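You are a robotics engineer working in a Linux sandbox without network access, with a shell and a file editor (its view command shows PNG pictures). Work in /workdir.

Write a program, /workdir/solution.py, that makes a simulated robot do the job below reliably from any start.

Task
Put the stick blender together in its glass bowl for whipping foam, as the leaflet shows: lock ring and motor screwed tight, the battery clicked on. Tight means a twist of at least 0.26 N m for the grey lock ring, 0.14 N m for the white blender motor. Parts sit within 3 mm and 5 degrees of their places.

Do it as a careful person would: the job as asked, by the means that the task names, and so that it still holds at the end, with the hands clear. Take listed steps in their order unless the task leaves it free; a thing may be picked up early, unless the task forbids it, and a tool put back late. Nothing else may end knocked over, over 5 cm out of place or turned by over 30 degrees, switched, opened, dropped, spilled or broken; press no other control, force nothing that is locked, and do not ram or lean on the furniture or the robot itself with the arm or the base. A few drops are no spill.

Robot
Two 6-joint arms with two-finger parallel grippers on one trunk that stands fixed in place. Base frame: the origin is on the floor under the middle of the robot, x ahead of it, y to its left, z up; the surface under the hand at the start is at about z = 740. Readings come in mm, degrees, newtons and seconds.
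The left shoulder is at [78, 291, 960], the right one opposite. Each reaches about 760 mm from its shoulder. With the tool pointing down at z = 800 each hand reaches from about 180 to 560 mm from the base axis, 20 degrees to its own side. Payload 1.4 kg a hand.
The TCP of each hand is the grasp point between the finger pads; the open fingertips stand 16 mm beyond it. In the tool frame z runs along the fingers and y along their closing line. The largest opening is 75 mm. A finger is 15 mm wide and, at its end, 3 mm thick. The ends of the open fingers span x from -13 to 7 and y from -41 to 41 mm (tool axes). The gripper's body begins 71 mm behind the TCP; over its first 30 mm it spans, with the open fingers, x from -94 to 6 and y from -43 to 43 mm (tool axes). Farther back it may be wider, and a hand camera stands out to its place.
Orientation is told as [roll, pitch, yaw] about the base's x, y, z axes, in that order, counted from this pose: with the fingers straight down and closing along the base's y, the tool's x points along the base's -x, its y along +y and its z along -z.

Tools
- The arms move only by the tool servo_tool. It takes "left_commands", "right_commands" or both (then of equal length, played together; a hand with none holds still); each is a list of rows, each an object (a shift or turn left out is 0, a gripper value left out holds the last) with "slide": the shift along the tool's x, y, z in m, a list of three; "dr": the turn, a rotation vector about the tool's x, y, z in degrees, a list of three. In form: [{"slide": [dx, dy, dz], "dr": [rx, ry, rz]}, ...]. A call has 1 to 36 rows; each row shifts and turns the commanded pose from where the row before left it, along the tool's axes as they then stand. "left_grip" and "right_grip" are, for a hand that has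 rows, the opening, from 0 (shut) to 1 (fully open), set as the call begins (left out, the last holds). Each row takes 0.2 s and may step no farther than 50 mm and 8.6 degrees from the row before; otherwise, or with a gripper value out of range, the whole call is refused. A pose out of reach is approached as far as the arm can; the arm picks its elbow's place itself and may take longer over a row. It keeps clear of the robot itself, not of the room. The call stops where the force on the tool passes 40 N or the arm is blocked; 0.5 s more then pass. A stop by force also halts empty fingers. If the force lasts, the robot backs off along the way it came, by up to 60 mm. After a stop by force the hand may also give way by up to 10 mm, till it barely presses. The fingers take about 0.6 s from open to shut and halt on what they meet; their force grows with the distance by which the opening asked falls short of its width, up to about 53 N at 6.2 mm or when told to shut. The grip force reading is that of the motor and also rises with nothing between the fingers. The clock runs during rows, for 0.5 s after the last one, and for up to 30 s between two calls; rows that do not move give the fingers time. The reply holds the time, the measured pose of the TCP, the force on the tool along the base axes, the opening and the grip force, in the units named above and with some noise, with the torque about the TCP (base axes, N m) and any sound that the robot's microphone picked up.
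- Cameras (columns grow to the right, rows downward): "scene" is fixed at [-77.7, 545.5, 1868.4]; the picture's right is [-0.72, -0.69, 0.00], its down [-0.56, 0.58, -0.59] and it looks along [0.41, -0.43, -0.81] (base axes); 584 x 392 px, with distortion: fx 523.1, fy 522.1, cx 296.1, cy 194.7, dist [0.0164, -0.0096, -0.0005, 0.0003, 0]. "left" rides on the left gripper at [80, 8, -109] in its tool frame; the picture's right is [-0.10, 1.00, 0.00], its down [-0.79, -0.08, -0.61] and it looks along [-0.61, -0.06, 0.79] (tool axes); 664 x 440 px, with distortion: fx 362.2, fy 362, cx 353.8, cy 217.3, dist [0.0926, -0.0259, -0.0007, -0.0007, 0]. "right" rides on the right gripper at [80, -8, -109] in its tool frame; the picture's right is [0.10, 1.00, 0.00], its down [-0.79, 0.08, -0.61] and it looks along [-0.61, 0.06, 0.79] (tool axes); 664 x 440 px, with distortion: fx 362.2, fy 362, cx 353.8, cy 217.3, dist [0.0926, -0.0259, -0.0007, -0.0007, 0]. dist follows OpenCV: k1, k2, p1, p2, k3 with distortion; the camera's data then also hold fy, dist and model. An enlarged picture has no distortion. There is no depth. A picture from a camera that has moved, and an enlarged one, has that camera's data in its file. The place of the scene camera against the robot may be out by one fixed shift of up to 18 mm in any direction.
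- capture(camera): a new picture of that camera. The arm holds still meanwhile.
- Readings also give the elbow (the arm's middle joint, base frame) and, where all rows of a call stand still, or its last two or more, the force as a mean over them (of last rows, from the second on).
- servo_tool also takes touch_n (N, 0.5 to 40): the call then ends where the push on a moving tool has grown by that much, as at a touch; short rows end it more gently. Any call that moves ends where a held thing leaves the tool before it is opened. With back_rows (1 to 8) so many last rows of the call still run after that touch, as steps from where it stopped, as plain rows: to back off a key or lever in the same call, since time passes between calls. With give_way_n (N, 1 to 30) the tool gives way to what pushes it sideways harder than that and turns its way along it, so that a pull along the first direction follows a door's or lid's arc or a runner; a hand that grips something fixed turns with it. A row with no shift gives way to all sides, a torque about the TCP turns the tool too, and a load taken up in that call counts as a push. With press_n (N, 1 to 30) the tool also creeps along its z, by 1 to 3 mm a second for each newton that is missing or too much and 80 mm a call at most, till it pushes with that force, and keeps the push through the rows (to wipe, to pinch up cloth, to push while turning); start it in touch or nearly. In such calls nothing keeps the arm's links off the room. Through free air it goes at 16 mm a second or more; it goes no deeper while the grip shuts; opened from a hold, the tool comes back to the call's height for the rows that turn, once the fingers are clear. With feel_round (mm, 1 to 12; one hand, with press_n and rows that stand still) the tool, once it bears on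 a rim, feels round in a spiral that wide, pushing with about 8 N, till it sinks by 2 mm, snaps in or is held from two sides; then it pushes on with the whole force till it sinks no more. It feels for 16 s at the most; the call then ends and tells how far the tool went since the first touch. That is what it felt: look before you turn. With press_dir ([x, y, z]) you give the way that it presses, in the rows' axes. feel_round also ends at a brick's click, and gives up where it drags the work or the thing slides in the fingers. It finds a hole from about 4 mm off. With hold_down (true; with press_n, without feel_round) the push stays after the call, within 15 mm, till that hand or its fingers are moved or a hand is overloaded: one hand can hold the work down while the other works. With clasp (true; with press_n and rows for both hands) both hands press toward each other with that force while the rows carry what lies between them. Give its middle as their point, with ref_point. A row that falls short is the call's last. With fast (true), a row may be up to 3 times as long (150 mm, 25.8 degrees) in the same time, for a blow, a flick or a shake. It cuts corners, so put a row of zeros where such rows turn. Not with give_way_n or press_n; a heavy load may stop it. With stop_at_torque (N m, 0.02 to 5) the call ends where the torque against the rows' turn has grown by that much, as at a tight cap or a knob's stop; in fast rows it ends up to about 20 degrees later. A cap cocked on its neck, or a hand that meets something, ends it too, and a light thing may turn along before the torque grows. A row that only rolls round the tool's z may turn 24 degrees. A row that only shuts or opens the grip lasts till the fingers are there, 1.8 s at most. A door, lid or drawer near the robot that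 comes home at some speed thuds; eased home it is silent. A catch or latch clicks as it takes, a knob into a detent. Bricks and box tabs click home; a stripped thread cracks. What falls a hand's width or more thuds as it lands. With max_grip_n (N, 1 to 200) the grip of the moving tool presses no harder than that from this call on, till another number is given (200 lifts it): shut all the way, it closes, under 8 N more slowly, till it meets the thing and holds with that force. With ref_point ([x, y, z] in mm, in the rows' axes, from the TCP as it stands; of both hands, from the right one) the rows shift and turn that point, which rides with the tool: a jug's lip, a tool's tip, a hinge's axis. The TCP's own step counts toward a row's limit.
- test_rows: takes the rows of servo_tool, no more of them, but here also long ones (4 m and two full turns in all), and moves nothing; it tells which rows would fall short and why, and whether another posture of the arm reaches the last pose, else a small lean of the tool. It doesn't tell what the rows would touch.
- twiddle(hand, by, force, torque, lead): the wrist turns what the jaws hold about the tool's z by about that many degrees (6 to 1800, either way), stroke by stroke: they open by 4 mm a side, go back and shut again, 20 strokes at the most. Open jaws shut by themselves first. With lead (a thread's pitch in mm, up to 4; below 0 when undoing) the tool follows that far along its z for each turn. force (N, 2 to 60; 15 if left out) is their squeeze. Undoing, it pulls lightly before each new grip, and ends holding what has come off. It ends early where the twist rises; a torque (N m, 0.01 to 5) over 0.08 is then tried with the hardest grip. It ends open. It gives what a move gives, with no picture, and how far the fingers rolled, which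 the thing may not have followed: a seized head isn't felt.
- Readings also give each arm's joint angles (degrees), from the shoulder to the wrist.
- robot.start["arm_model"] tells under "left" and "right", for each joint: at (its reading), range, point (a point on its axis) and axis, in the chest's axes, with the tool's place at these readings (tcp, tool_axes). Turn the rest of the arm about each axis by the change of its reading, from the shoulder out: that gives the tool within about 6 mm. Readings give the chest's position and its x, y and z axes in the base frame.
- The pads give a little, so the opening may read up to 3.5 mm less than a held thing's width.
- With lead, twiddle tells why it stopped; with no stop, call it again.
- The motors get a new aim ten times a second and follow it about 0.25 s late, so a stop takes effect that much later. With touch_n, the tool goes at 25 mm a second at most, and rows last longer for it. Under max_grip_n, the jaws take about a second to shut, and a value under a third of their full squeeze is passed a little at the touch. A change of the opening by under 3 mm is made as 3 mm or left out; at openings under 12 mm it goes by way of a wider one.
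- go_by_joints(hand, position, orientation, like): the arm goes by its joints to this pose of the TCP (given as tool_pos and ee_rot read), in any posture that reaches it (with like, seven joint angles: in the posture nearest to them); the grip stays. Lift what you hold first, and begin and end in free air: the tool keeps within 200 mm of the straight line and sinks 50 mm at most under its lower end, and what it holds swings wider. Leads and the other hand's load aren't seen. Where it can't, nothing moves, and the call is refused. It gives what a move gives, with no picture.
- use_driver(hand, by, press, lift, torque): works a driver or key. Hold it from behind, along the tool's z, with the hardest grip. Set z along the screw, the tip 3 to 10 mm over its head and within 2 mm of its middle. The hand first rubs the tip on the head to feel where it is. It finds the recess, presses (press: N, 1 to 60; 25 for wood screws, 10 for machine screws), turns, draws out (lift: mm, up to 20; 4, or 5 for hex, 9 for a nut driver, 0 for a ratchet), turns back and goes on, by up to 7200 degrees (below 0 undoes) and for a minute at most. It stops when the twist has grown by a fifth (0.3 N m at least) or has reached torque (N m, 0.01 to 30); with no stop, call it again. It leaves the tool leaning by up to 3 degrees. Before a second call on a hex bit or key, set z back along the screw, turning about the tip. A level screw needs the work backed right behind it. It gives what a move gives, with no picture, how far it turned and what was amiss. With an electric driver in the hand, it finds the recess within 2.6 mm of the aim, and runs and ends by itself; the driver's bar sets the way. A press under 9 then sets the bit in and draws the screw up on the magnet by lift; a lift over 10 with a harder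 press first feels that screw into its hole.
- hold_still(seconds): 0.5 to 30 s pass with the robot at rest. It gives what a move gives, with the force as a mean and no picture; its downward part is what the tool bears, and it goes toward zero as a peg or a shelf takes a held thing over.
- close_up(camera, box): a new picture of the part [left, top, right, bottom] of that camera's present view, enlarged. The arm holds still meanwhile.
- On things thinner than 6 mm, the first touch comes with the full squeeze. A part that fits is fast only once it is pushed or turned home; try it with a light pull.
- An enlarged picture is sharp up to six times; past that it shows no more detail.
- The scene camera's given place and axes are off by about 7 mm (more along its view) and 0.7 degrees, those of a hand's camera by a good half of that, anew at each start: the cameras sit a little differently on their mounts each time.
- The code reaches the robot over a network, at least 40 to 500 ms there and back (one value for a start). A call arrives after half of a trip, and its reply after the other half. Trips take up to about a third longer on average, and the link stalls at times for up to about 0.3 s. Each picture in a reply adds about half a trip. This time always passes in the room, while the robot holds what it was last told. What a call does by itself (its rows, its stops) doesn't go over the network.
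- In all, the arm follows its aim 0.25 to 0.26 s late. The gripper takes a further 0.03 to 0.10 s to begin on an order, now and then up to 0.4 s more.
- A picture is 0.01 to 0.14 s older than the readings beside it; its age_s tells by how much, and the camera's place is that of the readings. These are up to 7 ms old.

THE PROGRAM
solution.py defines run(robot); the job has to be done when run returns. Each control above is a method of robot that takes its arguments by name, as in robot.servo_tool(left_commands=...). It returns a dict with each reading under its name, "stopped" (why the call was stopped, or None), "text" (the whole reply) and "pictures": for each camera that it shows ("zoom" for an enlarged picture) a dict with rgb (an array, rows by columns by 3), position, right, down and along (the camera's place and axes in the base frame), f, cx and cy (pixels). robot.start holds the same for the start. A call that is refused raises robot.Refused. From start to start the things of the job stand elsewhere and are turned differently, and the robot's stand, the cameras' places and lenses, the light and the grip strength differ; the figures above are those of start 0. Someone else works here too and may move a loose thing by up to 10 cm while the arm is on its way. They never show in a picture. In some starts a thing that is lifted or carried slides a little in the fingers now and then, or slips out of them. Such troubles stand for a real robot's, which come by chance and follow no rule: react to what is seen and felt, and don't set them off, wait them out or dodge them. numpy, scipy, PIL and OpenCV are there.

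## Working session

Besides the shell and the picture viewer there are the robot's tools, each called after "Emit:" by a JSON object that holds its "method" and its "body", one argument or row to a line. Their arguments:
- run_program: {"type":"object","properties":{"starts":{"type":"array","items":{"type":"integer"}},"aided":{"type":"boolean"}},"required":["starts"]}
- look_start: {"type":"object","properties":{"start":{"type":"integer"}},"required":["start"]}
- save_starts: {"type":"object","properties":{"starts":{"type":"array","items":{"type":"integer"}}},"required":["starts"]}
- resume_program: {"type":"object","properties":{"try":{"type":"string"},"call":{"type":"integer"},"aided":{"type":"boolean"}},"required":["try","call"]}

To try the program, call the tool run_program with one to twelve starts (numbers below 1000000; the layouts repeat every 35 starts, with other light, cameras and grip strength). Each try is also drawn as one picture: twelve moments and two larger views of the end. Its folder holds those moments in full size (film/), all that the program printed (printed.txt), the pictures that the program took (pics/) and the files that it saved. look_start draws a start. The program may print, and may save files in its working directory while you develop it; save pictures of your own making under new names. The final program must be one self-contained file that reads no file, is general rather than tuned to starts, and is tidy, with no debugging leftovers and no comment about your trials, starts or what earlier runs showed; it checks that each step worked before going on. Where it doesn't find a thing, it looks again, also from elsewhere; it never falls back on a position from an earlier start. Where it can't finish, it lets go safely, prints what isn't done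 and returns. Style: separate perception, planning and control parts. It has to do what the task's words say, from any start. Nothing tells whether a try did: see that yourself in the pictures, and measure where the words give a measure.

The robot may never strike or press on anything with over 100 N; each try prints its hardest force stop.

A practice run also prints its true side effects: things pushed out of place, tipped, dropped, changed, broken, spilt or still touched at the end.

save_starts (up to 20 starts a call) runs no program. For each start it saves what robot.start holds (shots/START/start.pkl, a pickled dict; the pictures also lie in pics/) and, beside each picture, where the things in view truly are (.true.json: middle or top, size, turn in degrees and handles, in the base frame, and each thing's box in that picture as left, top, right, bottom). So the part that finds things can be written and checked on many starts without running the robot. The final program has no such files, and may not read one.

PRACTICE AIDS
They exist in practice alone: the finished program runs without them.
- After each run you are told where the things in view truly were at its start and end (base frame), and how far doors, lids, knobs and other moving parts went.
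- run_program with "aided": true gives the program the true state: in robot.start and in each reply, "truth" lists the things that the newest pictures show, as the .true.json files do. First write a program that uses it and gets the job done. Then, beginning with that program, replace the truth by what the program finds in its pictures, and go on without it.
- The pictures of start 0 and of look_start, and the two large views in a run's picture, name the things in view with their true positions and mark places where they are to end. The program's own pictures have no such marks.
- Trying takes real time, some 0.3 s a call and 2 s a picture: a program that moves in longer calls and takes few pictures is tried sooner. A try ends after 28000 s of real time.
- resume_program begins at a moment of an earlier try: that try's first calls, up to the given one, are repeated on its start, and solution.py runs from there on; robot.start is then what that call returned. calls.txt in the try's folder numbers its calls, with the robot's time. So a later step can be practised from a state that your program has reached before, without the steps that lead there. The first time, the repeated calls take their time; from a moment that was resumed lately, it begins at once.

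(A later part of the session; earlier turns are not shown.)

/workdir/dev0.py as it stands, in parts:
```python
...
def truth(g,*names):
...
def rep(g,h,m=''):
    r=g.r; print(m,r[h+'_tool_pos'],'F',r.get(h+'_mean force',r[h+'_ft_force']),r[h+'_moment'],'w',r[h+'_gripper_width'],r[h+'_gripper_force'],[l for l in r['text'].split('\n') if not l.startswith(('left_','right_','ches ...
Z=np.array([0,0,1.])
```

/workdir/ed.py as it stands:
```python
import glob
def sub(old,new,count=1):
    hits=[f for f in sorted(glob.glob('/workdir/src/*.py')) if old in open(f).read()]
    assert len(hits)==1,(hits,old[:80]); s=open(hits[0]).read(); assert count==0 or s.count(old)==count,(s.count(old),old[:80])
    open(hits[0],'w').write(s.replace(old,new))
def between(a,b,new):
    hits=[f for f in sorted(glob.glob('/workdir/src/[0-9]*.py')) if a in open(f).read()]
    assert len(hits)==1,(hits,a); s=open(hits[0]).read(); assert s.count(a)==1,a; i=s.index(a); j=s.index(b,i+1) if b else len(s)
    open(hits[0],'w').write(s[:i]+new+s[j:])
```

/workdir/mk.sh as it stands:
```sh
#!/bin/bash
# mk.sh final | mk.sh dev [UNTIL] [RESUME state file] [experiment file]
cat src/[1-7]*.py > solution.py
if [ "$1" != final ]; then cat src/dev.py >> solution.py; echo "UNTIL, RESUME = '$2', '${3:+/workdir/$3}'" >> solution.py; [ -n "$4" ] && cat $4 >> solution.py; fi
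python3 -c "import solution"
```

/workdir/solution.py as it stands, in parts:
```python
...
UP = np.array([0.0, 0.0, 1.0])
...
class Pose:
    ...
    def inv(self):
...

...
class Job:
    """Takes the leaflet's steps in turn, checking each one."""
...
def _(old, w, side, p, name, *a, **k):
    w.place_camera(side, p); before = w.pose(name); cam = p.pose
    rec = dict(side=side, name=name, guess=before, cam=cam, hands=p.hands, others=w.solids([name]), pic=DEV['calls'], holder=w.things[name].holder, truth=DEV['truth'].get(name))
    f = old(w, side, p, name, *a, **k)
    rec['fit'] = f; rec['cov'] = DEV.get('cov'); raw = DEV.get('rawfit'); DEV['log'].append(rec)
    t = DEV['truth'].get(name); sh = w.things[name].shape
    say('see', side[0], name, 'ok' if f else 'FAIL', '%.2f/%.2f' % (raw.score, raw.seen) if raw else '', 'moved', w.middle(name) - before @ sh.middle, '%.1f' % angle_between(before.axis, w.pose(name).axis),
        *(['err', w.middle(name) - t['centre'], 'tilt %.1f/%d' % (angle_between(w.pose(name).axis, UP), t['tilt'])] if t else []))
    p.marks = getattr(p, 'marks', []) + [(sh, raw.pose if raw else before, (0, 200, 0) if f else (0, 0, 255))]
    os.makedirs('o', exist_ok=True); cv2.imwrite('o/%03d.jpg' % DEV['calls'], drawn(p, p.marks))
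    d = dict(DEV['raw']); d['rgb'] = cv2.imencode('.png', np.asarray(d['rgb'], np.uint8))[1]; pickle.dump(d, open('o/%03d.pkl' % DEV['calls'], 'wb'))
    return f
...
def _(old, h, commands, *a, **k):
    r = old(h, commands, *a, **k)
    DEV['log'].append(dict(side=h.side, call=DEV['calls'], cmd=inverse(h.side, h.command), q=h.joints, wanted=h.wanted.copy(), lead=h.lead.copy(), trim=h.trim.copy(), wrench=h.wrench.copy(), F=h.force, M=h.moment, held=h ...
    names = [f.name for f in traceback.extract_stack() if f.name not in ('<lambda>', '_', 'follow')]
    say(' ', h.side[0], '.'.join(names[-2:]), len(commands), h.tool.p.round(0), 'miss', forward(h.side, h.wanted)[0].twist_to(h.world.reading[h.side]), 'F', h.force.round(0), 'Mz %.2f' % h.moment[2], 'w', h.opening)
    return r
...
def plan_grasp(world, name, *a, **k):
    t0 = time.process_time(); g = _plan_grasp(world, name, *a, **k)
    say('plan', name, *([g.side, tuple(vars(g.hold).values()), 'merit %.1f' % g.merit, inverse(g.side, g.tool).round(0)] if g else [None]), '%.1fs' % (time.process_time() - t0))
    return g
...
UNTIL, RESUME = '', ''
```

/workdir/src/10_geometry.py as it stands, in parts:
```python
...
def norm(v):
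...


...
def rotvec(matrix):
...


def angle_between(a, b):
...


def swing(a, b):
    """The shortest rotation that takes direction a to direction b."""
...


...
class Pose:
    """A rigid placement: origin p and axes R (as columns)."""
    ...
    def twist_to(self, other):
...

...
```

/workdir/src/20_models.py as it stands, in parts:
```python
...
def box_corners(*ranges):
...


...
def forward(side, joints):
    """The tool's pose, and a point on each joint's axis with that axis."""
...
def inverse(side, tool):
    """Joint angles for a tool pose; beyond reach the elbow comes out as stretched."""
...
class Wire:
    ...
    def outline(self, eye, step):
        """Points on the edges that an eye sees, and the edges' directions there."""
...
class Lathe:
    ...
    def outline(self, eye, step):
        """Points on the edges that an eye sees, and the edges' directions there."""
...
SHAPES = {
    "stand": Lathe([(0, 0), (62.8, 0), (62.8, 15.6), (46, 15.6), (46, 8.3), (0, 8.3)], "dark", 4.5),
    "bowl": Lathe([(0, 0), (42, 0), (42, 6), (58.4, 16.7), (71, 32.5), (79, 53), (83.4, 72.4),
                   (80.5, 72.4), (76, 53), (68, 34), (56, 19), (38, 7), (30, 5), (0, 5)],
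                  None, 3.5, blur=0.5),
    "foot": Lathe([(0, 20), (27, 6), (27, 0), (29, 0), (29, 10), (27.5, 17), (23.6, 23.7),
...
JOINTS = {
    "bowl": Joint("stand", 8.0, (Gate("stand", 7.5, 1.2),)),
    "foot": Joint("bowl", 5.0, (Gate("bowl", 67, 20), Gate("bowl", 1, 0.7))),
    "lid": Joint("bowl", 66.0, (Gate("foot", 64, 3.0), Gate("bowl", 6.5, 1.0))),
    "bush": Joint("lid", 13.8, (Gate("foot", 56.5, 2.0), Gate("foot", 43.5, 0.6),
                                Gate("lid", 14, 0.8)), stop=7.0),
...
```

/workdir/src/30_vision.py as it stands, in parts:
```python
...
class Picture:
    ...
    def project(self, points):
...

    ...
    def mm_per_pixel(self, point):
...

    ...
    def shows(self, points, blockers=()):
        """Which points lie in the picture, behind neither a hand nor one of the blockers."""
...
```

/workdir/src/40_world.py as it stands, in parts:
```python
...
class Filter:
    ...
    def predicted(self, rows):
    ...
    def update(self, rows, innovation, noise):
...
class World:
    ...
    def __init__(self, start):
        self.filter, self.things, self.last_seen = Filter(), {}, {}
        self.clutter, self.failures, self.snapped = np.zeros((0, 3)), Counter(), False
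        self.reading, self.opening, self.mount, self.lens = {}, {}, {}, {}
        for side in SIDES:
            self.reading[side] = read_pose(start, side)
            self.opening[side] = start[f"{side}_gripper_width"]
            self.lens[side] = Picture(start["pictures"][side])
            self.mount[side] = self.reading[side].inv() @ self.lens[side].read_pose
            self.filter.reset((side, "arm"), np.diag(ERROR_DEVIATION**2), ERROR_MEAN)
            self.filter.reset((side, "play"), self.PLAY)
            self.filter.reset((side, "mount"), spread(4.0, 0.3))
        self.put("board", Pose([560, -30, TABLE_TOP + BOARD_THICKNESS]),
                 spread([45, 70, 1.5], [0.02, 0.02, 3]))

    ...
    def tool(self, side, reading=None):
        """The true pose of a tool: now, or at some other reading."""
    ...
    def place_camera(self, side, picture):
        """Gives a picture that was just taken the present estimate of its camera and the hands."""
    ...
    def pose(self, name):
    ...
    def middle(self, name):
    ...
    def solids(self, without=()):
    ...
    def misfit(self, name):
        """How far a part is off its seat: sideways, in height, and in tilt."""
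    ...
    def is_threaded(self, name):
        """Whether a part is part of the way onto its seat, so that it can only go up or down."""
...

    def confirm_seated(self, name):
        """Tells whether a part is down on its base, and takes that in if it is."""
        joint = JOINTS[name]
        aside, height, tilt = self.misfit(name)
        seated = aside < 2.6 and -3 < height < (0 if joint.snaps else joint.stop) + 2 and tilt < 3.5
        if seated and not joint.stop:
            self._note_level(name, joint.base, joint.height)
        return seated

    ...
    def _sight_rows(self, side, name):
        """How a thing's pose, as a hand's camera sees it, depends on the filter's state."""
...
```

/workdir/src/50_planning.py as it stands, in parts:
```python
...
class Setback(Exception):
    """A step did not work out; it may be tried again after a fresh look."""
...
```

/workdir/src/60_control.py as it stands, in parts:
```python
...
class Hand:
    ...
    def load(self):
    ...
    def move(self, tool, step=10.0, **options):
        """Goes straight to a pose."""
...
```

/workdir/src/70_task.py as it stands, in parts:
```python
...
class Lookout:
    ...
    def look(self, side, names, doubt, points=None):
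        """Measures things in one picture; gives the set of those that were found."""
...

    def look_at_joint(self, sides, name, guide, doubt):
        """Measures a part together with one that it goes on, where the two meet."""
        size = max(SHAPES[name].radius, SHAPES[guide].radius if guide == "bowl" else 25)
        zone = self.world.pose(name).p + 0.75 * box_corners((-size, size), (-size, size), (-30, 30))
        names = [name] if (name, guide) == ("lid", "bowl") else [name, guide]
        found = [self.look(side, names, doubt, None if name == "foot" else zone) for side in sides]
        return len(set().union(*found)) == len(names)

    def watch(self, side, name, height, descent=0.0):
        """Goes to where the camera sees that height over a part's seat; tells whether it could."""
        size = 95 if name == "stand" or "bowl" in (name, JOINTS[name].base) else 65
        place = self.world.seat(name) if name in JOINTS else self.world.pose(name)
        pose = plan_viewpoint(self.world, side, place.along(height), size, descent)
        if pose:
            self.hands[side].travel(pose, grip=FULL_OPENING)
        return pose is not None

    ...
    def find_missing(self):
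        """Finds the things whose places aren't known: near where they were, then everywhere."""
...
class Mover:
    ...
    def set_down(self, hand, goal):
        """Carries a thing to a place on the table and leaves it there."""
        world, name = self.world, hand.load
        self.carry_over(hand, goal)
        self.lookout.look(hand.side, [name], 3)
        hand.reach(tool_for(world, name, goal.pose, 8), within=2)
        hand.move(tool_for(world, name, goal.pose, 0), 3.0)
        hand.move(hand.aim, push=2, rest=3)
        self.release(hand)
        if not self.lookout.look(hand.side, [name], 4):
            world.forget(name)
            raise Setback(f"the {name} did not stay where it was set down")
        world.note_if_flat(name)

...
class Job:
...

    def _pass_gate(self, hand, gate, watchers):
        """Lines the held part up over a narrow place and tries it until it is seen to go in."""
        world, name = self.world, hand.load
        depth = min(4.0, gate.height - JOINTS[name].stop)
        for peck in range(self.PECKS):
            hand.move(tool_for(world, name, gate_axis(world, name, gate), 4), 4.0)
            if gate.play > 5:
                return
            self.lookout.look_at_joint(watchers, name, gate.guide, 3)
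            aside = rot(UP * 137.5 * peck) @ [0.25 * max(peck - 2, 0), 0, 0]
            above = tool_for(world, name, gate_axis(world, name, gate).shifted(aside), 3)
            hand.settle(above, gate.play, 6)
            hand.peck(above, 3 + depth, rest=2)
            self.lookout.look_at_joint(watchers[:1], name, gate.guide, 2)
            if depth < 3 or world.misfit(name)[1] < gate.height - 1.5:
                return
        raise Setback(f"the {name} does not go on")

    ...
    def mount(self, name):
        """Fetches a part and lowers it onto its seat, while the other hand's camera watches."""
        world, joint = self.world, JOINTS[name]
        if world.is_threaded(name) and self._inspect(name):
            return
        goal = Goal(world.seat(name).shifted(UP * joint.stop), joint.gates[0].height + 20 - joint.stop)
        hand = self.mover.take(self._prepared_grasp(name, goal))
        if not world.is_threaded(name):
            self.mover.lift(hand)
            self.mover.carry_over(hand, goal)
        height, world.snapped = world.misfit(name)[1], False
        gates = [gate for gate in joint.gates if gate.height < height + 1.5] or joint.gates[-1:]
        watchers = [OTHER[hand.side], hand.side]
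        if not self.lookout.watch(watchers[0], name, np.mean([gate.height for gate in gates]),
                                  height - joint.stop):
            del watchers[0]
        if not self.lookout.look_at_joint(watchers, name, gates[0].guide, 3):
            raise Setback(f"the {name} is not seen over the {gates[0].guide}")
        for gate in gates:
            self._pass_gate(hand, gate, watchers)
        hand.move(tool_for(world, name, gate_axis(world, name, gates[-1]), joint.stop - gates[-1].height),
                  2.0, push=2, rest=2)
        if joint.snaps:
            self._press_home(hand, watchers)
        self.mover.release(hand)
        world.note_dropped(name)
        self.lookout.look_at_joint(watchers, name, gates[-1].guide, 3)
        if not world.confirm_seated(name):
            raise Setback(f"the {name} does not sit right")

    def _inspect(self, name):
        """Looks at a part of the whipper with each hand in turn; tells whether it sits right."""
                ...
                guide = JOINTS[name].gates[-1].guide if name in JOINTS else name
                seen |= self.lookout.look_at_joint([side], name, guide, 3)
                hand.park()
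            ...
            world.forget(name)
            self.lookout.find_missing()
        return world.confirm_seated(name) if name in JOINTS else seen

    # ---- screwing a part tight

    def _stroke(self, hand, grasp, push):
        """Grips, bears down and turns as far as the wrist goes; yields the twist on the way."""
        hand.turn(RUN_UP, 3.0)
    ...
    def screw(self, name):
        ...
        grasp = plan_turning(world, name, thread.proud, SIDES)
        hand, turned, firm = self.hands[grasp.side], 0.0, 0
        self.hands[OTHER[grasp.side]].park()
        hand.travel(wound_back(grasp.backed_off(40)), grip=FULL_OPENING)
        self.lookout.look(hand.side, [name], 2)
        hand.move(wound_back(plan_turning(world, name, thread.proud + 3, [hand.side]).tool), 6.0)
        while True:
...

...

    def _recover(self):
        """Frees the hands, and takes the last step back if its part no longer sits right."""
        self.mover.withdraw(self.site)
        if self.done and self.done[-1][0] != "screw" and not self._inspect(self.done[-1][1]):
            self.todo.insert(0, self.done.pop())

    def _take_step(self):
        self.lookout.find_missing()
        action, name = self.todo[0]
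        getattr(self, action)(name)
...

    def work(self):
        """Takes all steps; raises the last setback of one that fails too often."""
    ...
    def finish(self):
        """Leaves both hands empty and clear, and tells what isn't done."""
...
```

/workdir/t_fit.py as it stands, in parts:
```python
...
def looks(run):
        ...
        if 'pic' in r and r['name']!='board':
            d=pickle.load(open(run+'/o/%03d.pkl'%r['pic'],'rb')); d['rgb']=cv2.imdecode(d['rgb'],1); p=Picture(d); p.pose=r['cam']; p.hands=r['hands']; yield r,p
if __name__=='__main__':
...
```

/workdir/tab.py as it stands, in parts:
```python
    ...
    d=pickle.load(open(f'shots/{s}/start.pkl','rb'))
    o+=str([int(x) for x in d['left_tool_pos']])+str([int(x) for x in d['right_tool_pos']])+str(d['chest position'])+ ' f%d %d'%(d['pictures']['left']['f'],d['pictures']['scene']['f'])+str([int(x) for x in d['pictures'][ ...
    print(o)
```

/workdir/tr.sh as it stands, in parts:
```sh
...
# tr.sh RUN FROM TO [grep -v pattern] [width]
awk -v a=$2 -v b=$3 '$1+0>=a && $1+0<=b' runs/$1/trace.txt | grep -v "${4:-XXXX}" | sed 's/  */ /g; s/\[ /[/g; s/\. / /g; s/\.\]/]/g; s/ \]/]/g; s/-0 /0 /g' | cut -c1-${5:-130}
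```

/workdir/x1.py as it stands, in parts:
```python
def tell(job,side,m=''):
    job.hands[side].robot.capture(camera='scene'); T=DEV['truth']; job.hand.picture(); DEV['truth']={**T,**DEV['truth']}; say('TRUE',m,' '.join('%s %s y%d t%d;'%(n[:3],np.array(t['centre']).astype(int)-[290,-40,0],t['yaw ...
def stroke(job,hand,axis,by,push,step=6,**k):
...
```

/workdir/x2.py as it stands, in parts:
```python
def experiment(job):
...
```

```bash
cd /workdir; python3 - <<'EOF'
from ed import *
between("    def look_at_joint(self","    def watch(self",'''    def look_at_joint(self, sides, name, guide, doubt):
        """Measures a part together with one that it goes on; gives the set of those found.

        The glass bowl is left out under the lid, whose edges it bends into false ones.
        """
        size = max(SHAPES[name].radius, SHAPES[guide].radius if guide == "bowl" else 25)
        zone = self.world.pose(name).p + 0.75 * box_corners((-size, size), (-size, size), (-30, 30))
        names = [name] if guide == name or (name, guide) == ("lid", "bowl") else [name, guide]
        return {found for side in sides
                for found in self.look(side, names, doubt, None if name == "foot" else zone)}

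''')
sub("""        if not self.lookout.look_at_joint(watchers, name, gates[0].guide, 3):
            raise Setback(f"the {name} is not seen over the {gates[0].guide}")
""","""        if len(self.lookout.look_at_joint(watchers, name, joint.gates[0].guide, 3)) < 2:
            if not world.is_threaded(name):
                raise Setback(f"the {name} is not seen over the {gates[0].guide}")
""")
sub("seen |= self.lookout.look_at_joint([side], name, guide, 3)","seen |= name in self.lookout.look_at_joint([side], name, guide, 3)")
sub("""        if self.done and self.done[-1][0] != "screw" and not self._inspect(self.done[-1][1]):
            self.todo.insert(0, self.done.pop())

    def _take_step(self):
        self.lookout.find_missing()
""","""        self.lookout.find_missing()
        if self.done and self.done[-1][0] != "screw" and not self.world.is_threaded(self.todo[0][1]):
            if not self._inspect(self.done[-1][1]):
                self.todo.insert(0, self.done.pop())

    def _take_step(self):
""")
sub('''"""Frees the hands, and takes the last step back if its part no longer sits right."""''','''"""Frees the hands, finds what is missing, and takes the last step back if it is undone."""''')
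sub("""        hand, turned, firm = self.hands[grasp.side], 0.0, 0
""","""        hand = self.hands[grasp.side]
""")
sub("""        self.lookout.look(hand.side, [name], 2)
        hand.move(wound""","""        self.lookout.look(hand.side, [name], 3)
        turned, firm = thread.turn * np.clip(0.9 - world.misfit(name)[1] / thread.proud, 0, 1), 0
        hand.move(wound""")
EOF
cat > src/dev.py <<'EOF'


# ---- development hooks (not part of the final program)
import pickle, os, sys, traceback, time, io
np.set_printoptions(precision=1, suppress=True, linewidth=200)
DEV = dict(calls=0, pics=0, log=[], truth={}, out=None, n=0)
def say(*a):
    if DEV['out'] is None: DEV['out'] = open('trace.txt', 'w')
    print(DEV['calls'], *a, file=DEV['out'], flush=True)
class Proxy:
    def __init__(s, robot): s.r = robot; s.start = robot.start; s.Refused = robot.Refused
    def __getattr__(s, n):
        def f(**k):
            DEV['calls'] += 1
            try: r = getattr(s.r, n)(**k)
            except s.Refused as e: say('   >> REFUSED', n, e); raise
            if r.get('pictures'):
                DEV['pics'] += 1; d = dict(list(r['pictures'].values())[0])
                DEV['truth'] = {x: t for t in r.get('truth') or [] for x in SHAPES if t['name'].replace(' pack', '').endswith(x)}
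                d['rgb'] = cv2.imencode('.png', np.asarray(d['rgb'], np.uint8))[1]; d['truth'] = DEV['truth']
                os.makedirs('o', exist_ok=True); pickle.dump(d, open('o/%03d.pkl' % DEV['calls'], 'wb'))
                if 'heard' in r['text']: say('   >>', n, r['text'][:300])
            else:
                extra = [l for l in r['text'].split('\n') if l.strip() and not l.startswith(('left_', 'right_', 'chest', 'time', 'left joints', 'right joints', 'stops so far'))]
                if extra: say('   >>', n, ' | '.join(extra)[:420])
            return r
        return f
class Pk(pickle.Pickler):
    def persistent_id(s, o):
        if isinstance(o, Proxy): return 'robot'
        if isinstance(o, Lathe): return 'shape:' + [k for k, v in SHAPES.items() if v is o][0]
        if isinstance(o, type) and globals().get(o.__name__) is o and o.__module__ == Pose.__module__: return 'class:' + o.__name__
def unpickle(path, robot=None):
    u = pickle.Unpickler(open(path, 'rb'))
    u.persistent_load = lambda i: robot if i == 'robot' else SHAPES[i[6:]] if i.startswith('shape') else globals()[i[6:]]
    return u.load()
def lean(p): return rotvec(swing(UP, p.axis))[:2]
def drawn(p, items):
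    im = (np.exp(p.tone) - 30).clip(0, 255).astype(np.uint8)[..., ::-1].copy()
    for sh, po, c in items:
        X = po @ sh.outline(po.inv() @ p.pose.p, 5 * p.mm_per_pixel(po.p))[0]
        for u in p.project(X[p.shows(X)]): cv2.circle(im, (int(u[0] * 16), int(u[1] * 16)), 10, c, -1, cv2.LINE_AA, 4)
    return im
def hook(cls, name):
    def deco(f):
        old = getattr(cls, name); setattr(cls, name, lambda s, *a, **k: f(old, s, *a, **k))
    return deco
def _setback(s, m): Exception.__init__(s, m); say('SETBACK', m); print('[%d %s]' % (DEV['calls'], m.replace('the ', '')), end=' ')
Setback.__init__ = _setback
@hook(World, 'see')
def _(old, w, side, p, name, doubt):
    w.place_camera(side, p); before = w.pose(name); cam = p.pose; DEV['fits'] = []
    rec = dict(side=side, name=name, guess=before, cam=cam, hands=p.hands, others=w.solids([name]), pic=DEV['calls'], holder=w.things[name].holder, truth=DEV['truth'].get(name), doubt=doubt, pred=w.filter.predicted(w._sight_rows(side, name)))
    f = old(w, side, p, name, doubt)
    rec['fit'] = f; raw = f or DEV['fits'][0]; DEV['log'].append(rec)
    t = DEV['truth'].get(name); sh = w.things[name].shape
    say('see', side[0], name, 'ok' if f else 'FAIL', ','.join('%.2f' % g.score + '*' * (g is f and i > 0) if g else '-' for i, g in enumerate(DEV['fits'])), '/%.2f' % raw.seen if raw else '', 'moved', w.middle(name) - before @ sh.middle, '%.1f' % angle_between(before.axis, w.pose(name).axis),
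        *(['err', w.middle(name) - t['centre'], 'tilt %.1f/%d' % (angle_between(w.pose(name).axis, UP), t['tilt'])] if t else []))
    p.marks = getattr(p, 'marks', []) + [(sh, raw.pose if raw else before, (0, 200, 0) if f else (0, 0, 255))]
    cv2.imwrite('o/%03d.jpg' % DEV['calls'], drawn(p, p.marks))
    return f
@hook(EdgeFitter, 'fit')
def _(old, s, *a, **k):
    f = old(s, *a, **k); DEV['fits'] = DEV.get('fits', [])[-6:] + [f]; return f
@hook(Hand, '_send')
def _(old, h, commands, *a, **k):
    try: return old(h, commands, *a, **k)
    finally:
        F = np.array(h.reply.get(f"{h.side}_mean force", h.reply[f"{h.side}_ft_force"]))
        DEV['log'].append(dict(side=h.side, call=DEV['calls'], cmd=inverse(h.side, h.command), q=h.joints, wanted=h.wanted.copy(), lead=h.lead.copy(), trim=h.trim.copy(), wrench=h.wrench.copy(), F=F, M=h.twist, held=h.load, w=h.opening))
        names = [f.name for f in traceback.extract_stack() if f.name not in ('<lambda>', '_', '_follow')]
        say(' ', h.side[0], '.'.join(names[-2:]), len(commands), h.tool.p.round(0), 'miss', forward(h.side, h.wanted)[0].twist_to(h.world.reading[h.side]), 'F', F.round(0), 'Mz %.2f' % h.twist, 'w', h.opening)
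@hook(Hand, 'picture')
def _(old, h, *a):
    p = old(h, *a); p.call = DEV['calls']; p.truth = DEV['truth']; return p
@hook(World, 'confirm_seated')
def _(old, w, name):
    m = np.array(w.misfit(name)); ok = old(w, name); T = DEV['truth']; b = JOINTS[name].base
    say('SEATED', name, ok, m, *(['true', np.array(T[name]['centre']) - T[b]['centre'], T[name]['tilt']] if name in T and b in T else [])); return ok
@hook(Job, '_pass_gate')
def _(old, j, hand, gate, *a):
    c = DEV['calls']; n = hand.load; old(j, hand, gate, *a); say('GATE', n, gate.height, 'calls', DEV['calls'] - c, np.array(j.world.misfit(n)))
@hook(Job, '_stroke')
def _(old, j, hand, grasp, push):
    for t in old(j, hand, grasp, push):
        say('TWIST', grasp.name, '%.2f' % t, 'push %.0f' % hand.push); DEV['tw'] = '%.2f@%.0f' % (t, hand.push); yield t
_plan_grasp, _find_thing = plan_grasp, find_thing
def plan_grasp(world, name, *a, **k):
    t0 = time.process_time(); g = _plan_grasp(world, name, *a, **k)
    say('plan', name, *([g.side, g.hold.tip, g.hold.lean, 'merit %.1f' % g.merit, inverse(g.side, g.tool).round(0), 'to', g.goal.pose.p] if g else [None]), '%.1fs' % (time.process_time() - t0))
    return g
def find_thing(world, search, name, area, **k):
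    t0 = time.process_time()
    if name in world.last_seen or not world.solids():
        for l in world.lens.values(): l.tone = l.slopes = None
        Pk(open('find_%03d_%s.pkl' % (DEV['calls'], name), 'wb')).dump((world, [(p.call, p.pose, p.hands) for p in search.pictures], area, k))
    f = _find_thing(world, search, name, area, **k)
    t = next((p.truth[name] for p in search.pictures[::-1] if name in p.truth), None)
    say('FIND', name, *(['%.2f' % f.score, world.middle(name), 'tilt %.0f' % angle_between(world.pose(name).axis, UP)] if f else [None]), *(['true', t['centre'], t['tilt']] if t else []), '!!!' * bool(f and t and norm(world.middle(name) - t['centre']) > 15), '%.0fs' % (time.process_time() - t0))
    for p in search.pictures: cv2.imwrite('o/%03d.jpg' % p.call, drawn(p, [(s, q, (0, 0, 255)) for s, q in world.solids()]))
    return f
def dump(job, n):
    for h in job.hands.values(): h.reply = {k: v for k, v in h.reply.items() if k != 'pictures'}
    for l in job.world.lens.values(): l.tone = l.slopes = None
    Pk(open('state_%03d_%s.pkl' % (DEV['calls'], n), 'wb')).dump((DEV['calls'], n, job)); say('STEP', n)
class Stop(BaseException): pass
@hook(Job, '_take_step')
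def _(old, j):
    n = '_'.join(j.todo[0]); dump(j, n)
    if n == UNTIL: raise Stop
    old(j); print(n[0] + n.split('_')[1][:3], DEV['calls'], *([DEV['tw']] if n[0] == 's' else []), end='; ')
@hook(Job, '_recover')
def _(old, j):
    if DEV.pop('skip', False): return
    dump(j, 'recover'); DEV['n'] += 1
    if UNTIL == 'recover' and DEV['n'] > 1 or DEV['calls'] > DEV.get('limit', 1500): raise Stop
    old(j)
def run(robot):
    robot = Proxy(robot); job = None
    try:
        if RESUME:
            DEV['calls'], first, job = unpickle(RESUME, robot); DEV['skip'] = first != 'recover'; DEV['n'] = int(DEV['skip']); DEV['limit'] = DEV['calls'] + 1100
            for h in job.hands.values():
                if 'left_tool_pos' in robot.start: h.reply = robot.start
        else:
            job = Job(robot)
        try:
            try: job.work()
            except Setback as e: print('GAVE UP', e)
            job.finish(); dump(job, 'end')
        except Stop: print('STOPPED')
        if 'experiment' in globals(): experiment(job); dump(job, 'after')
    except Exception as e:
        say(traceback.format_exc()); print('EXC', repr(e), traceback.format_exc()[-500:]); dump(job, 'exc')
    finally:
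        Pk(open('log.pkl', 'wb')).dump(DEV['log'])
def tell(job, m=''):
    T = {}
    for c in ('scene', 'left', 'right'):
        job.hands['left'].robot.capture(camera=c); T.update(DEV['truth'])
        if all(n in T for n in m.split() if n in SHAPES): break
    say('TRUE', m, ' '.join('%s %s y%d t%d;' % (n[:3], np.array(t['centre']).astype(int), t['yaw'], t['tilt']) for n, t in T.items() if n in m.split()))
EOF
./mk.sh dev; df -h /workdir | tail -1; du -sh runs
```

```text
/dev/vda        252G  3.4G   78G   5% /
1.6G	runs
```

Emit:
{"method": "run_program", "body": {
  "starts": [19,3],
  "aided": true
}}

```text
start 19: the program ran to its end; ended at 719 s after 307 calls; force stops 0; side effects: none; picture: runs/026_start19/film.png
truly, at the start (base frame, mm): bowl stand middle [600.0, -46.0, 756.0], turned 160.0 degrees; small glass bowl middle [587.0, 134.0, 784.0], turned -91.0 degrees; white blender foot middle [450.0, 21.0, 814.0], turned -74.0 degrees; clear splash lid middle [569.0, -251.0, 762.0], turned -90.0 degrees; teal shaft bush middle [439.0, 123.0, 757.0], turned -161.0 degrees; black drive coupling middle [461.0, -47.0, 760.0], turned -162.0 degrees; grey lock ring middle [389.0, 226.0, 757.0], turned 135.0 degrees; white blender motor middle [263.0, -124.0, 764.0], turned -19.0 degrees; teal battery pack middle [369.0, -291.0, 767.0], turned 76.0 degrees; green parts board middle [523.0, -56.0, 744.0], turned -90.0 degrees; teal t-shirt middle [511.0, 493.0, 772.0], its own corners (two of the hem, then the upper outer ends) [[515.0, 414.0, 741.0], [507.0, 486.0, 741.0], [609.0, 543.0, 741.0], [434.0, 438.0, 741.0]], the middle of its top edge [533.0, 577.0, 745.0], 20% lying open
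truly, at the end (base frame, mm): bowl stand middle [290.0, -43.0, 748.0], turned -163.0 degrees; small glass bowl middle [291.0, -42.0, 785.0], turned -135.0 degrees; white blender foot middle [288.0, -39.0, 819.0], turned 164.0 degrees; clear splash lid middle [569.0, -251.0, 762.0], turned -90.0 degrees; teal shaft bush middle [439.0, 123.0, 757.0], turned -161.0 degrees; black drive coupling middle [461.0, -47.0, 760.0], turned -162.0 degrees; grey lock ring middle [389.0, 226.0, 757.0], turned 135.0 degrees; white blender motor middle [268.0, -420.0, 794.0], turned 132.0 degrees; teal battery pack middle [369.0, -291.0, 767.0], turned 76.0 degrees; green parts board middle [523.0, -56.0, 744.0], turned -90.0 degrees; teal t-shirt middle [511.0, 493.0, 772.0], its own corners (two of the hem, then the upper outer ends) [[515.0, 414.0, 741.0], [507.0, 486.0, 741.0], [609.0, 543.0, 741.0], [434.0, 438.0, 741.0]], the middle of its top edge [533.0, 577.0, 745.0], 20% lying open
psta 85; mbow 112; [125 right hand was stopped] [156 foot slipped out of hand] [233 right hand was stopped] [286 foot does not sit right] [292 right hand was stopped] [295 right hand was stopped] [298 right hand was stopped] GAVE UP the right hand was stopped
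[301 right hand was stopped] [304 right hand was stopped] [307 right hand was stopped] Not done: mount the foot, mount the lid, mount the bush, mount the ring, screw the ring, mount the coupling, mount the motor, screw the motor, mount the battery

start 3: the program ran to its end; ended at 995 s after 504 calls; force stops 0; side effects: none; picture: runs/026_start3/film.png
truly, at the start (base frame, mm): bowl stand middle [500.0, 48.0, 756.0], turned 2.0 degrees; small glass bowl middle [575.0, 215.0, 784.0], turned -90.0 degrees; white blender foot middle [285.0, -49.0, 806.0], turned 140.0 degrees; clear splash lid middle [575.0, -175.0, 762.0], turned -90.0 degrees; teal shaft bush middle [452.0, 192.0, 757.0], turned -90.0 degrees; black drive coupling middle [433.0, -300.0, 748.0], turned -180.0 degrees; grey lock ring middle [399.0, 311.0, 756.0], turned -91.0 degrees; white blender motor middle [440.0, -75.0, 802.0], turned -90.0 degrees; teal battery pack middle [378.0, -195.0, 768.0], turned 121.0 degrees; green parts board middle [530.0, 20.0, 744.0], turned -90.0 degrees
truly, at the end (base frame, mm): bowl stand middle [292.0, -38.0, 748.0], turned -79.0 degrees; small glass bowl middle [292.0, -37.0, 785.0], turned -161.0 degrees; white blender foot middle [293.0, -37.0, 819.0], turned 13.0 degrees; clear splash lid middle [293.0, -38.0, 828.0], turned -146.0 degrees; grey lock ring middle [293.0, -38.0, 840.0], turned -151.0 degrees; white blender motor middle [293.0, -37.0, 925.0], turned -60.0 degrees; teal battery pack middle [293.0, -37.0, 992.0], turned 174.0 degrees; teal t-shirt middle [510.0, 593.0, 772.0], its own corners (two of the hem, then the upper outer ends) [[515.0, 514.0, 741.0], [507.0, 586.0, 741.0], [609.0, 643.0, 741.0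], [434.0, 538.0, 741.0]], the middle of its top edge [533.0, 677.0, 745.0], 20% lying open
psta 78; mbow 105; mfoo 135; mlid 169; mbus 209; mrin 251; srin 340 0.45@16; mcou 369; mmot 403; smot 459 0.24@24; mbat 496;
```

```bash
cd /workdir; grep -n ">>\|SETBACK\|FIND\|SEATED\|GATE\|plan " runs/026_start19/trace.txt | cut -d: -f2- | cut -c1-260 | sed 's/  */ /g' | grep -v "^[0-9]* plan.*None" | head -70
```

```text
38 FIND stand 0.68 [606.8 -45.9 757.1] tilt 1 true [600.0, -46.0, 756.0] 0 0s
38 FIND lid 0.48 [ 575.3 -252.3 761.7] tilt 1 true [569.0, -251.0, 762.0] 0 1s
38 FIND bowl 0.55 [593.9 133.2 786.5] tilt 2 true [587.0, 134.0, 784.0] 0 1s
38 FIND bush 0.59 [447.2 123.7 754. ] tilt 2 true [439.0, 123.0, 757.0] 0 2s
38 FIND battery 0.67 [ 373.6 -292. 764.7] tilt 17 true [369.0, -291.0, 767.0] 17 5s
38 FIND ring 0.66 [398.1 227.9 753.5] tilt 16 true [389.0, 226.0, 757.0] 14 2s
38 FIND motor 0.68 [ 268.1 -123.9 760.5] tilt 92 true [263.0, -124.0, 764.0] 91 10s
38 FIND foot 0.56 [456.5 22.9 813. ] tilt 1 true [450.0, 21.0, 814.0] 0 12s
38 FIND coupling 0.57 [466.9 -46.9 759.6] tilt 4 true [461.0, -47.0, 760.0] 0 3s
38 plan motor right 30 -45 merit 28.6 [ 29. 18. 163. -39. 28. -31.] to [ 270. -420. 739.2] 2.4s
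61 plan stand right 10 24 merit 21.1 [21. 70. 42. 44. -9. 20.] to [295. -40. 739.2] 1.4s
85 plan bowl left 48 0 merit 31.1 [ -5. 60. 53. 58. -10. -36.] to [294.5 -40.5 747.9] 1.7s
106 GATE bowl 7.5 calls 6 [0.7 3. 0.4]
112 SEATED bowl True [ 0.9 -1. 0.7] true [ 1. 1. 37.] 0
112 plan foot left 92 12 merit 33.4 [-35. 51. 59. 61. 9. -44.] to [294.6 -41.5 753.8] 1.3s
125 >> servo_tool right hand out of reach, approached as far as the arm can: row 22 (row 22: the arm would meet the robot's body; short by 8.0 mm and 3.0 degrees)
125 SETBACK the right hand was stopped
126 >> REFUSED go_by_joints it found no way there; nothing moved
147 SEATED bowl True [ 0.4 -0.9 0.8] true [ 1. 1. 37.] 0
147 plan foot left 92 12 merit 33.4 [ 14. 2. 132. 36. 7. -35.] to [294.6 -41.2 753.9] 0.9s
156 >> servo_tool stopped in row 5 (left hand): the held thing left the tool; the commanded pose is now the measured one
156 SETBACK the foot slipped out of the hand
173 FIND foot None true [313.0, 365.0, 806.0] 0 11s
215 FIND foot 0.49 [321.1 369.9 806.2] tilt 2 true [313.0, 365.0, 806.0] 0 108s
221 SEATED bowl True [ 0.6 -0.2 1.1] true [ 1. 1. 37.] 0
221 plan foot left 92 12 merit 33.4 [ 15. 4. 130. 35. 10. -44.] to [295.2 -41. 754.8] 1.0s
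233 >> servo_tool right hand out of reach, approached as far as the arm can: row 22 (row 22: the arm would meet the robot's body; short by 7.0 mm and 2.0 degrees)
233 SETBACK the right hand was stopped
234 >> REFUSED go_by_joints it found no way there; nothing moved
254 SEATED bowl True [ 0.6 -0.2 1.2] true [ 1. 1. 37.] 0
254 plan foot left 92 12 merit 33.4 [ 13. 3. 132. 33. -1. 3.] to [295.4 -40.9 755.2] 0.9s
270 GATE foot 67 calls 1 [ 5.7 70.7 0.6]
280 GATE foot 1 calls 10 [1.8 0.6 0.6]
286 SEATED foot False [ 3.7 -0.4 0.9] true [-3. 3. 34.] 0
286 SETBACK the foot does not sit right
292 >> servo_tool right hand out of reach, approached as far as the arm can: row 2 (row 2: the arm would meet the robot's body; short by 6.0 mm and 0.0 degrees)
292 SETBACK the right hand was stopped
295 >> servo_tool right hand out of reach, approached as far as the arm can: row 1 (row 1: the arm would meet the robot's body; short by 8.0 mm and 0.0 degrees)
295 SETBACK the right hand was stopped
298 >> servo_tool right hand out of reach, approached as far as the arm can: row 1 (row 1: the arm would meet the robot's body; short by 9.0 mm and 0.0 degrees)
298 SETBACK the right hand was stopped
301 >> servo_tool right hand out of reach, approached as far as the arm can: row 1 (row 1: the arm would meet the robot's body; short by 7.0 mm and 0.0 degrees)
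301 SETBACK the right hand was stopped
304 >> servo_tool right hand out of reach, approached as far as the arm can: row 1 (row 1: the arm would meet the robot's body; short by 8.0 mm and 0.0 degrees)
304 SETBACK the right hand was stopped
307 >> servo_tool right hand out of reach, approached as far as the arm can: row 1 (row 1: the arm would meet the robot's body; short by 8.0 mm and 0.0 degrees)
307 SETBACK the right hand was stopped
```

```bash
cd /workdir; grep ">>\|SETBACK\|FIND\|SEATED\|GATE\|FAIL" runs/026_start3/trace.txt | cut -c1-200 | sed 's/  */ /g' | head -70; grep TWIST runs/026_start3/trace.txt | awk '{printf "%s@%s ", $4, $6}'
```

```text
38 FIND stand 0.66 [504.6 47.7 753.1] tilt 2 true [500.0, 48.0, 756.0] 0 0s
38 FIND lid 0.52 [ 580.2 -176.5 759.5] tilt 1 true [575.0, -175.0, 762.0] 0 1s
38 FIND bowl 0.59 [577.1 216.1 784.1] tilt 1 true [575.0, 215.0, 784.0] 0 1s
38 FIND bush 0.64 [455.7 193.2 755.2] tilt 1 true [452.0, 192.0, 757.0] 0 2s
38 FIND battery 0.61 [ 381.1 -197.6 764.1] tilt 20 true [378.0, -195.0, 768.0] 20 5s
38 FIND ring 0.66 [401.5 312.3 755.2] tilt 13 true [399.0, 311.0, 756.0] 13 2s
38 FIND motor 0.54 [443.7 -75.6 797.9] tilt 1 true [440.0, -75.0, 802.0] 0 11s
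38 FIND foot 0.64 [287.7 -50.7 800.9] tilt 0 true [285.0, -49.0, 806.0] 0 12s
38 FIND coupling 0.58 [ 436.3 -302.3 746.3] tilt 89 true [433.0, -300.0, 748.0] 90 3s
96 see l stand FAIL 0.91,0.97,0.98 /0.19 moved [0. 0. 0.] 0.0 err [ 2.8 -0.1 1.2] tilt 1.1/0
99 GATE bowl 7.5 calls 6 [0.5 4.5 0. ]
105 see l stand FAIL 0.92,0.92,0.85 /0.05 moved [0. 0. 0.] 0.0 err [ 2.7 -0.2 1.4] tilt 1.1/0
105 SEATED bowl True [ 0.3 -1.6 0.1] true [ 1. 0. 37.] 0
122 GATE foot 67 calls 1 [ 3.7 71. 0.6]
129 GATE foot 1 calls 7 [0.8 0.7 0.4]
135 SEATED foot True [ 1.7 -0.6 0. ] true [-1. 0. 34.] 0
151 see l foot FAIL 0.43,0.46,0.47 /0.63 moved [0. 0. 0.] 0.0 err [ 2.4 -1.1 -0.5] tilt 0.3/0
157 GATE lid 64 calls 5 [ 1. 59.9 0.1]
163 GATE lid 6.5 calls 6 [0.8 3.1 0.3]
169 SEATED lid True [0.4 0.9 0.2] true [ 0. 0. 43.] 0
191 GATE bush 56.5 calls 6 [ 1.3 51.5 0.5]
196 GATE bush 43.5 calls 5 [ 1.5 38.3 3.6]
203 GATE bush 14 calls 7 [ 0.2 10.1 0.2]
209 SEATED bush True [0.3 0.7 0.5] true [0. 0. 9.] 0
227 GATE ring 54.5 calls 1 [ 1.5 58. 0.3]
229 see r foot FAIL 0.64,0.79,0.81 /0.07 moved [0. 0. 0.] 0.0 err [ 2.3 -0.7 -0.9] tilt 0.2/0
233 see r foot FAIL 0.45,0.66 /0.06 moved [0. 0. 0.] 0.0 err [ 2.3 -0.7 -0.9] tilt 0.1/0
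233 GATE ring 38 calls 6 [ 0.9 35.3 0.2]
235 see r foot FAIL 0.38,0.52,0.49 /0.06 moved [0. 0. 0.] 0.0 err [ 2.3 -0.7 -0.9] tilt 0.1/0
239 see r foot FAIL 0.40,0.60 /0.09 moved [0. 0. 0.] 0.0 err [ 2.3 -0.8 -0.9] tilt 0.1/0
239 GATE ring 25 calls 6 [ 0.5 21. 0.2]
241 see r foot FAIL 0.40,0.62,0.63 /0.14 moved [0. 0. 0.] 0.0 err [ 2.3 -0.8 -0.9] tilt 0.1/0
245 see r foot FAIL 0.39,0.56 /0.17 moved [0. 0. 0.] 0.0 err [ 2.2 -0.8 -0.9] tilt 0.1/0
245 GATE ring 16 calls 6 [ 0.6 10.6 0.4]
251 SEATED ring True [0.4 6.5 0.3] true [ 0. 0. 18.] 0
340 SEATED ring True [1.1 0.3 0.2] true [ 0. 0. 12.] 0
363 GATE coupling 11.5 calls 8 [0.3 8.1 0.1]
369 see r foot FAIL -,-,- moved [0. 0. 0.] 0.0 err [ 0.4 -1.9 -1. ] tilt 0.1/0
369 SEATED coupling True [1.1 1.3 0.5] true [-1. 0. 66.] 0
390 GATE motor 25.5 calls 5 [ 0.9 22.8 0.2]
393 see r foot FAIL 0.88,0.88,0.89 /0.11 moved [0. 0. 0.] 0.0 err [ 0.4 -1.9 -1.1] tilt 0.1/0
397 GATE motor 13 calls 7 [ 0.4 11. 0.4]
403 see r foot FAIL -,-,- moved [0. 0. 0.] 0.0 err [ 1.4 -1.8 -1.1] tilt 0.1/0
403 SEATED motor True [0.3 4.7 0.4] true [ 0. 0. 111.] 0
452 see l foot FAIL 0.64,0.73,0.73 /0.04 moved [0. 0. 0.] 0.0 err [ 0.3 -1.9 -1.1] tilt 0.1/0
457 see r foot FAIL 0.79,0.81,0.82 /0.04 moved [0. 0. 0.] 0.0 err [ 0.3 -1.9 -1.1] tilt 0.1/0
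459 SEATED motor True [ 2.3 -0.1 0.7] true [ 0. 0. 106.] 0
484 GATE battery 7.5 calls 9 [0.8 6.8 0.3]
488 >> servo_tool heard: snap
496 see r motor FAIL 0.77,0.83,0.81 /0.14 moved [0. 0. 0.] 0.0 err [ 2.7 -2. -0.9] tilt 0.3/0
496 SEATED battery True [1.5 0.9 0.7] true [ 0. 0. 67.] 1
-0.01@9 0.01@11 0.02@9 0.02@11 0.03@10 0.00@9 0.00@10 0.01@8 0.05@9 0.08@12 0.06@9 0.05@11 0.06@7 0.04@11 0.04@9 0.02@13 0.03@10 0.05@15 0.05@14 0.51@17 0.45@16 0.01@12 -0.02@10 -0.02@9 0.01@12 0.02@9 0.05@11 0.06@11 0.04@9 0.06@25 0.24@26 0.24@24 
```

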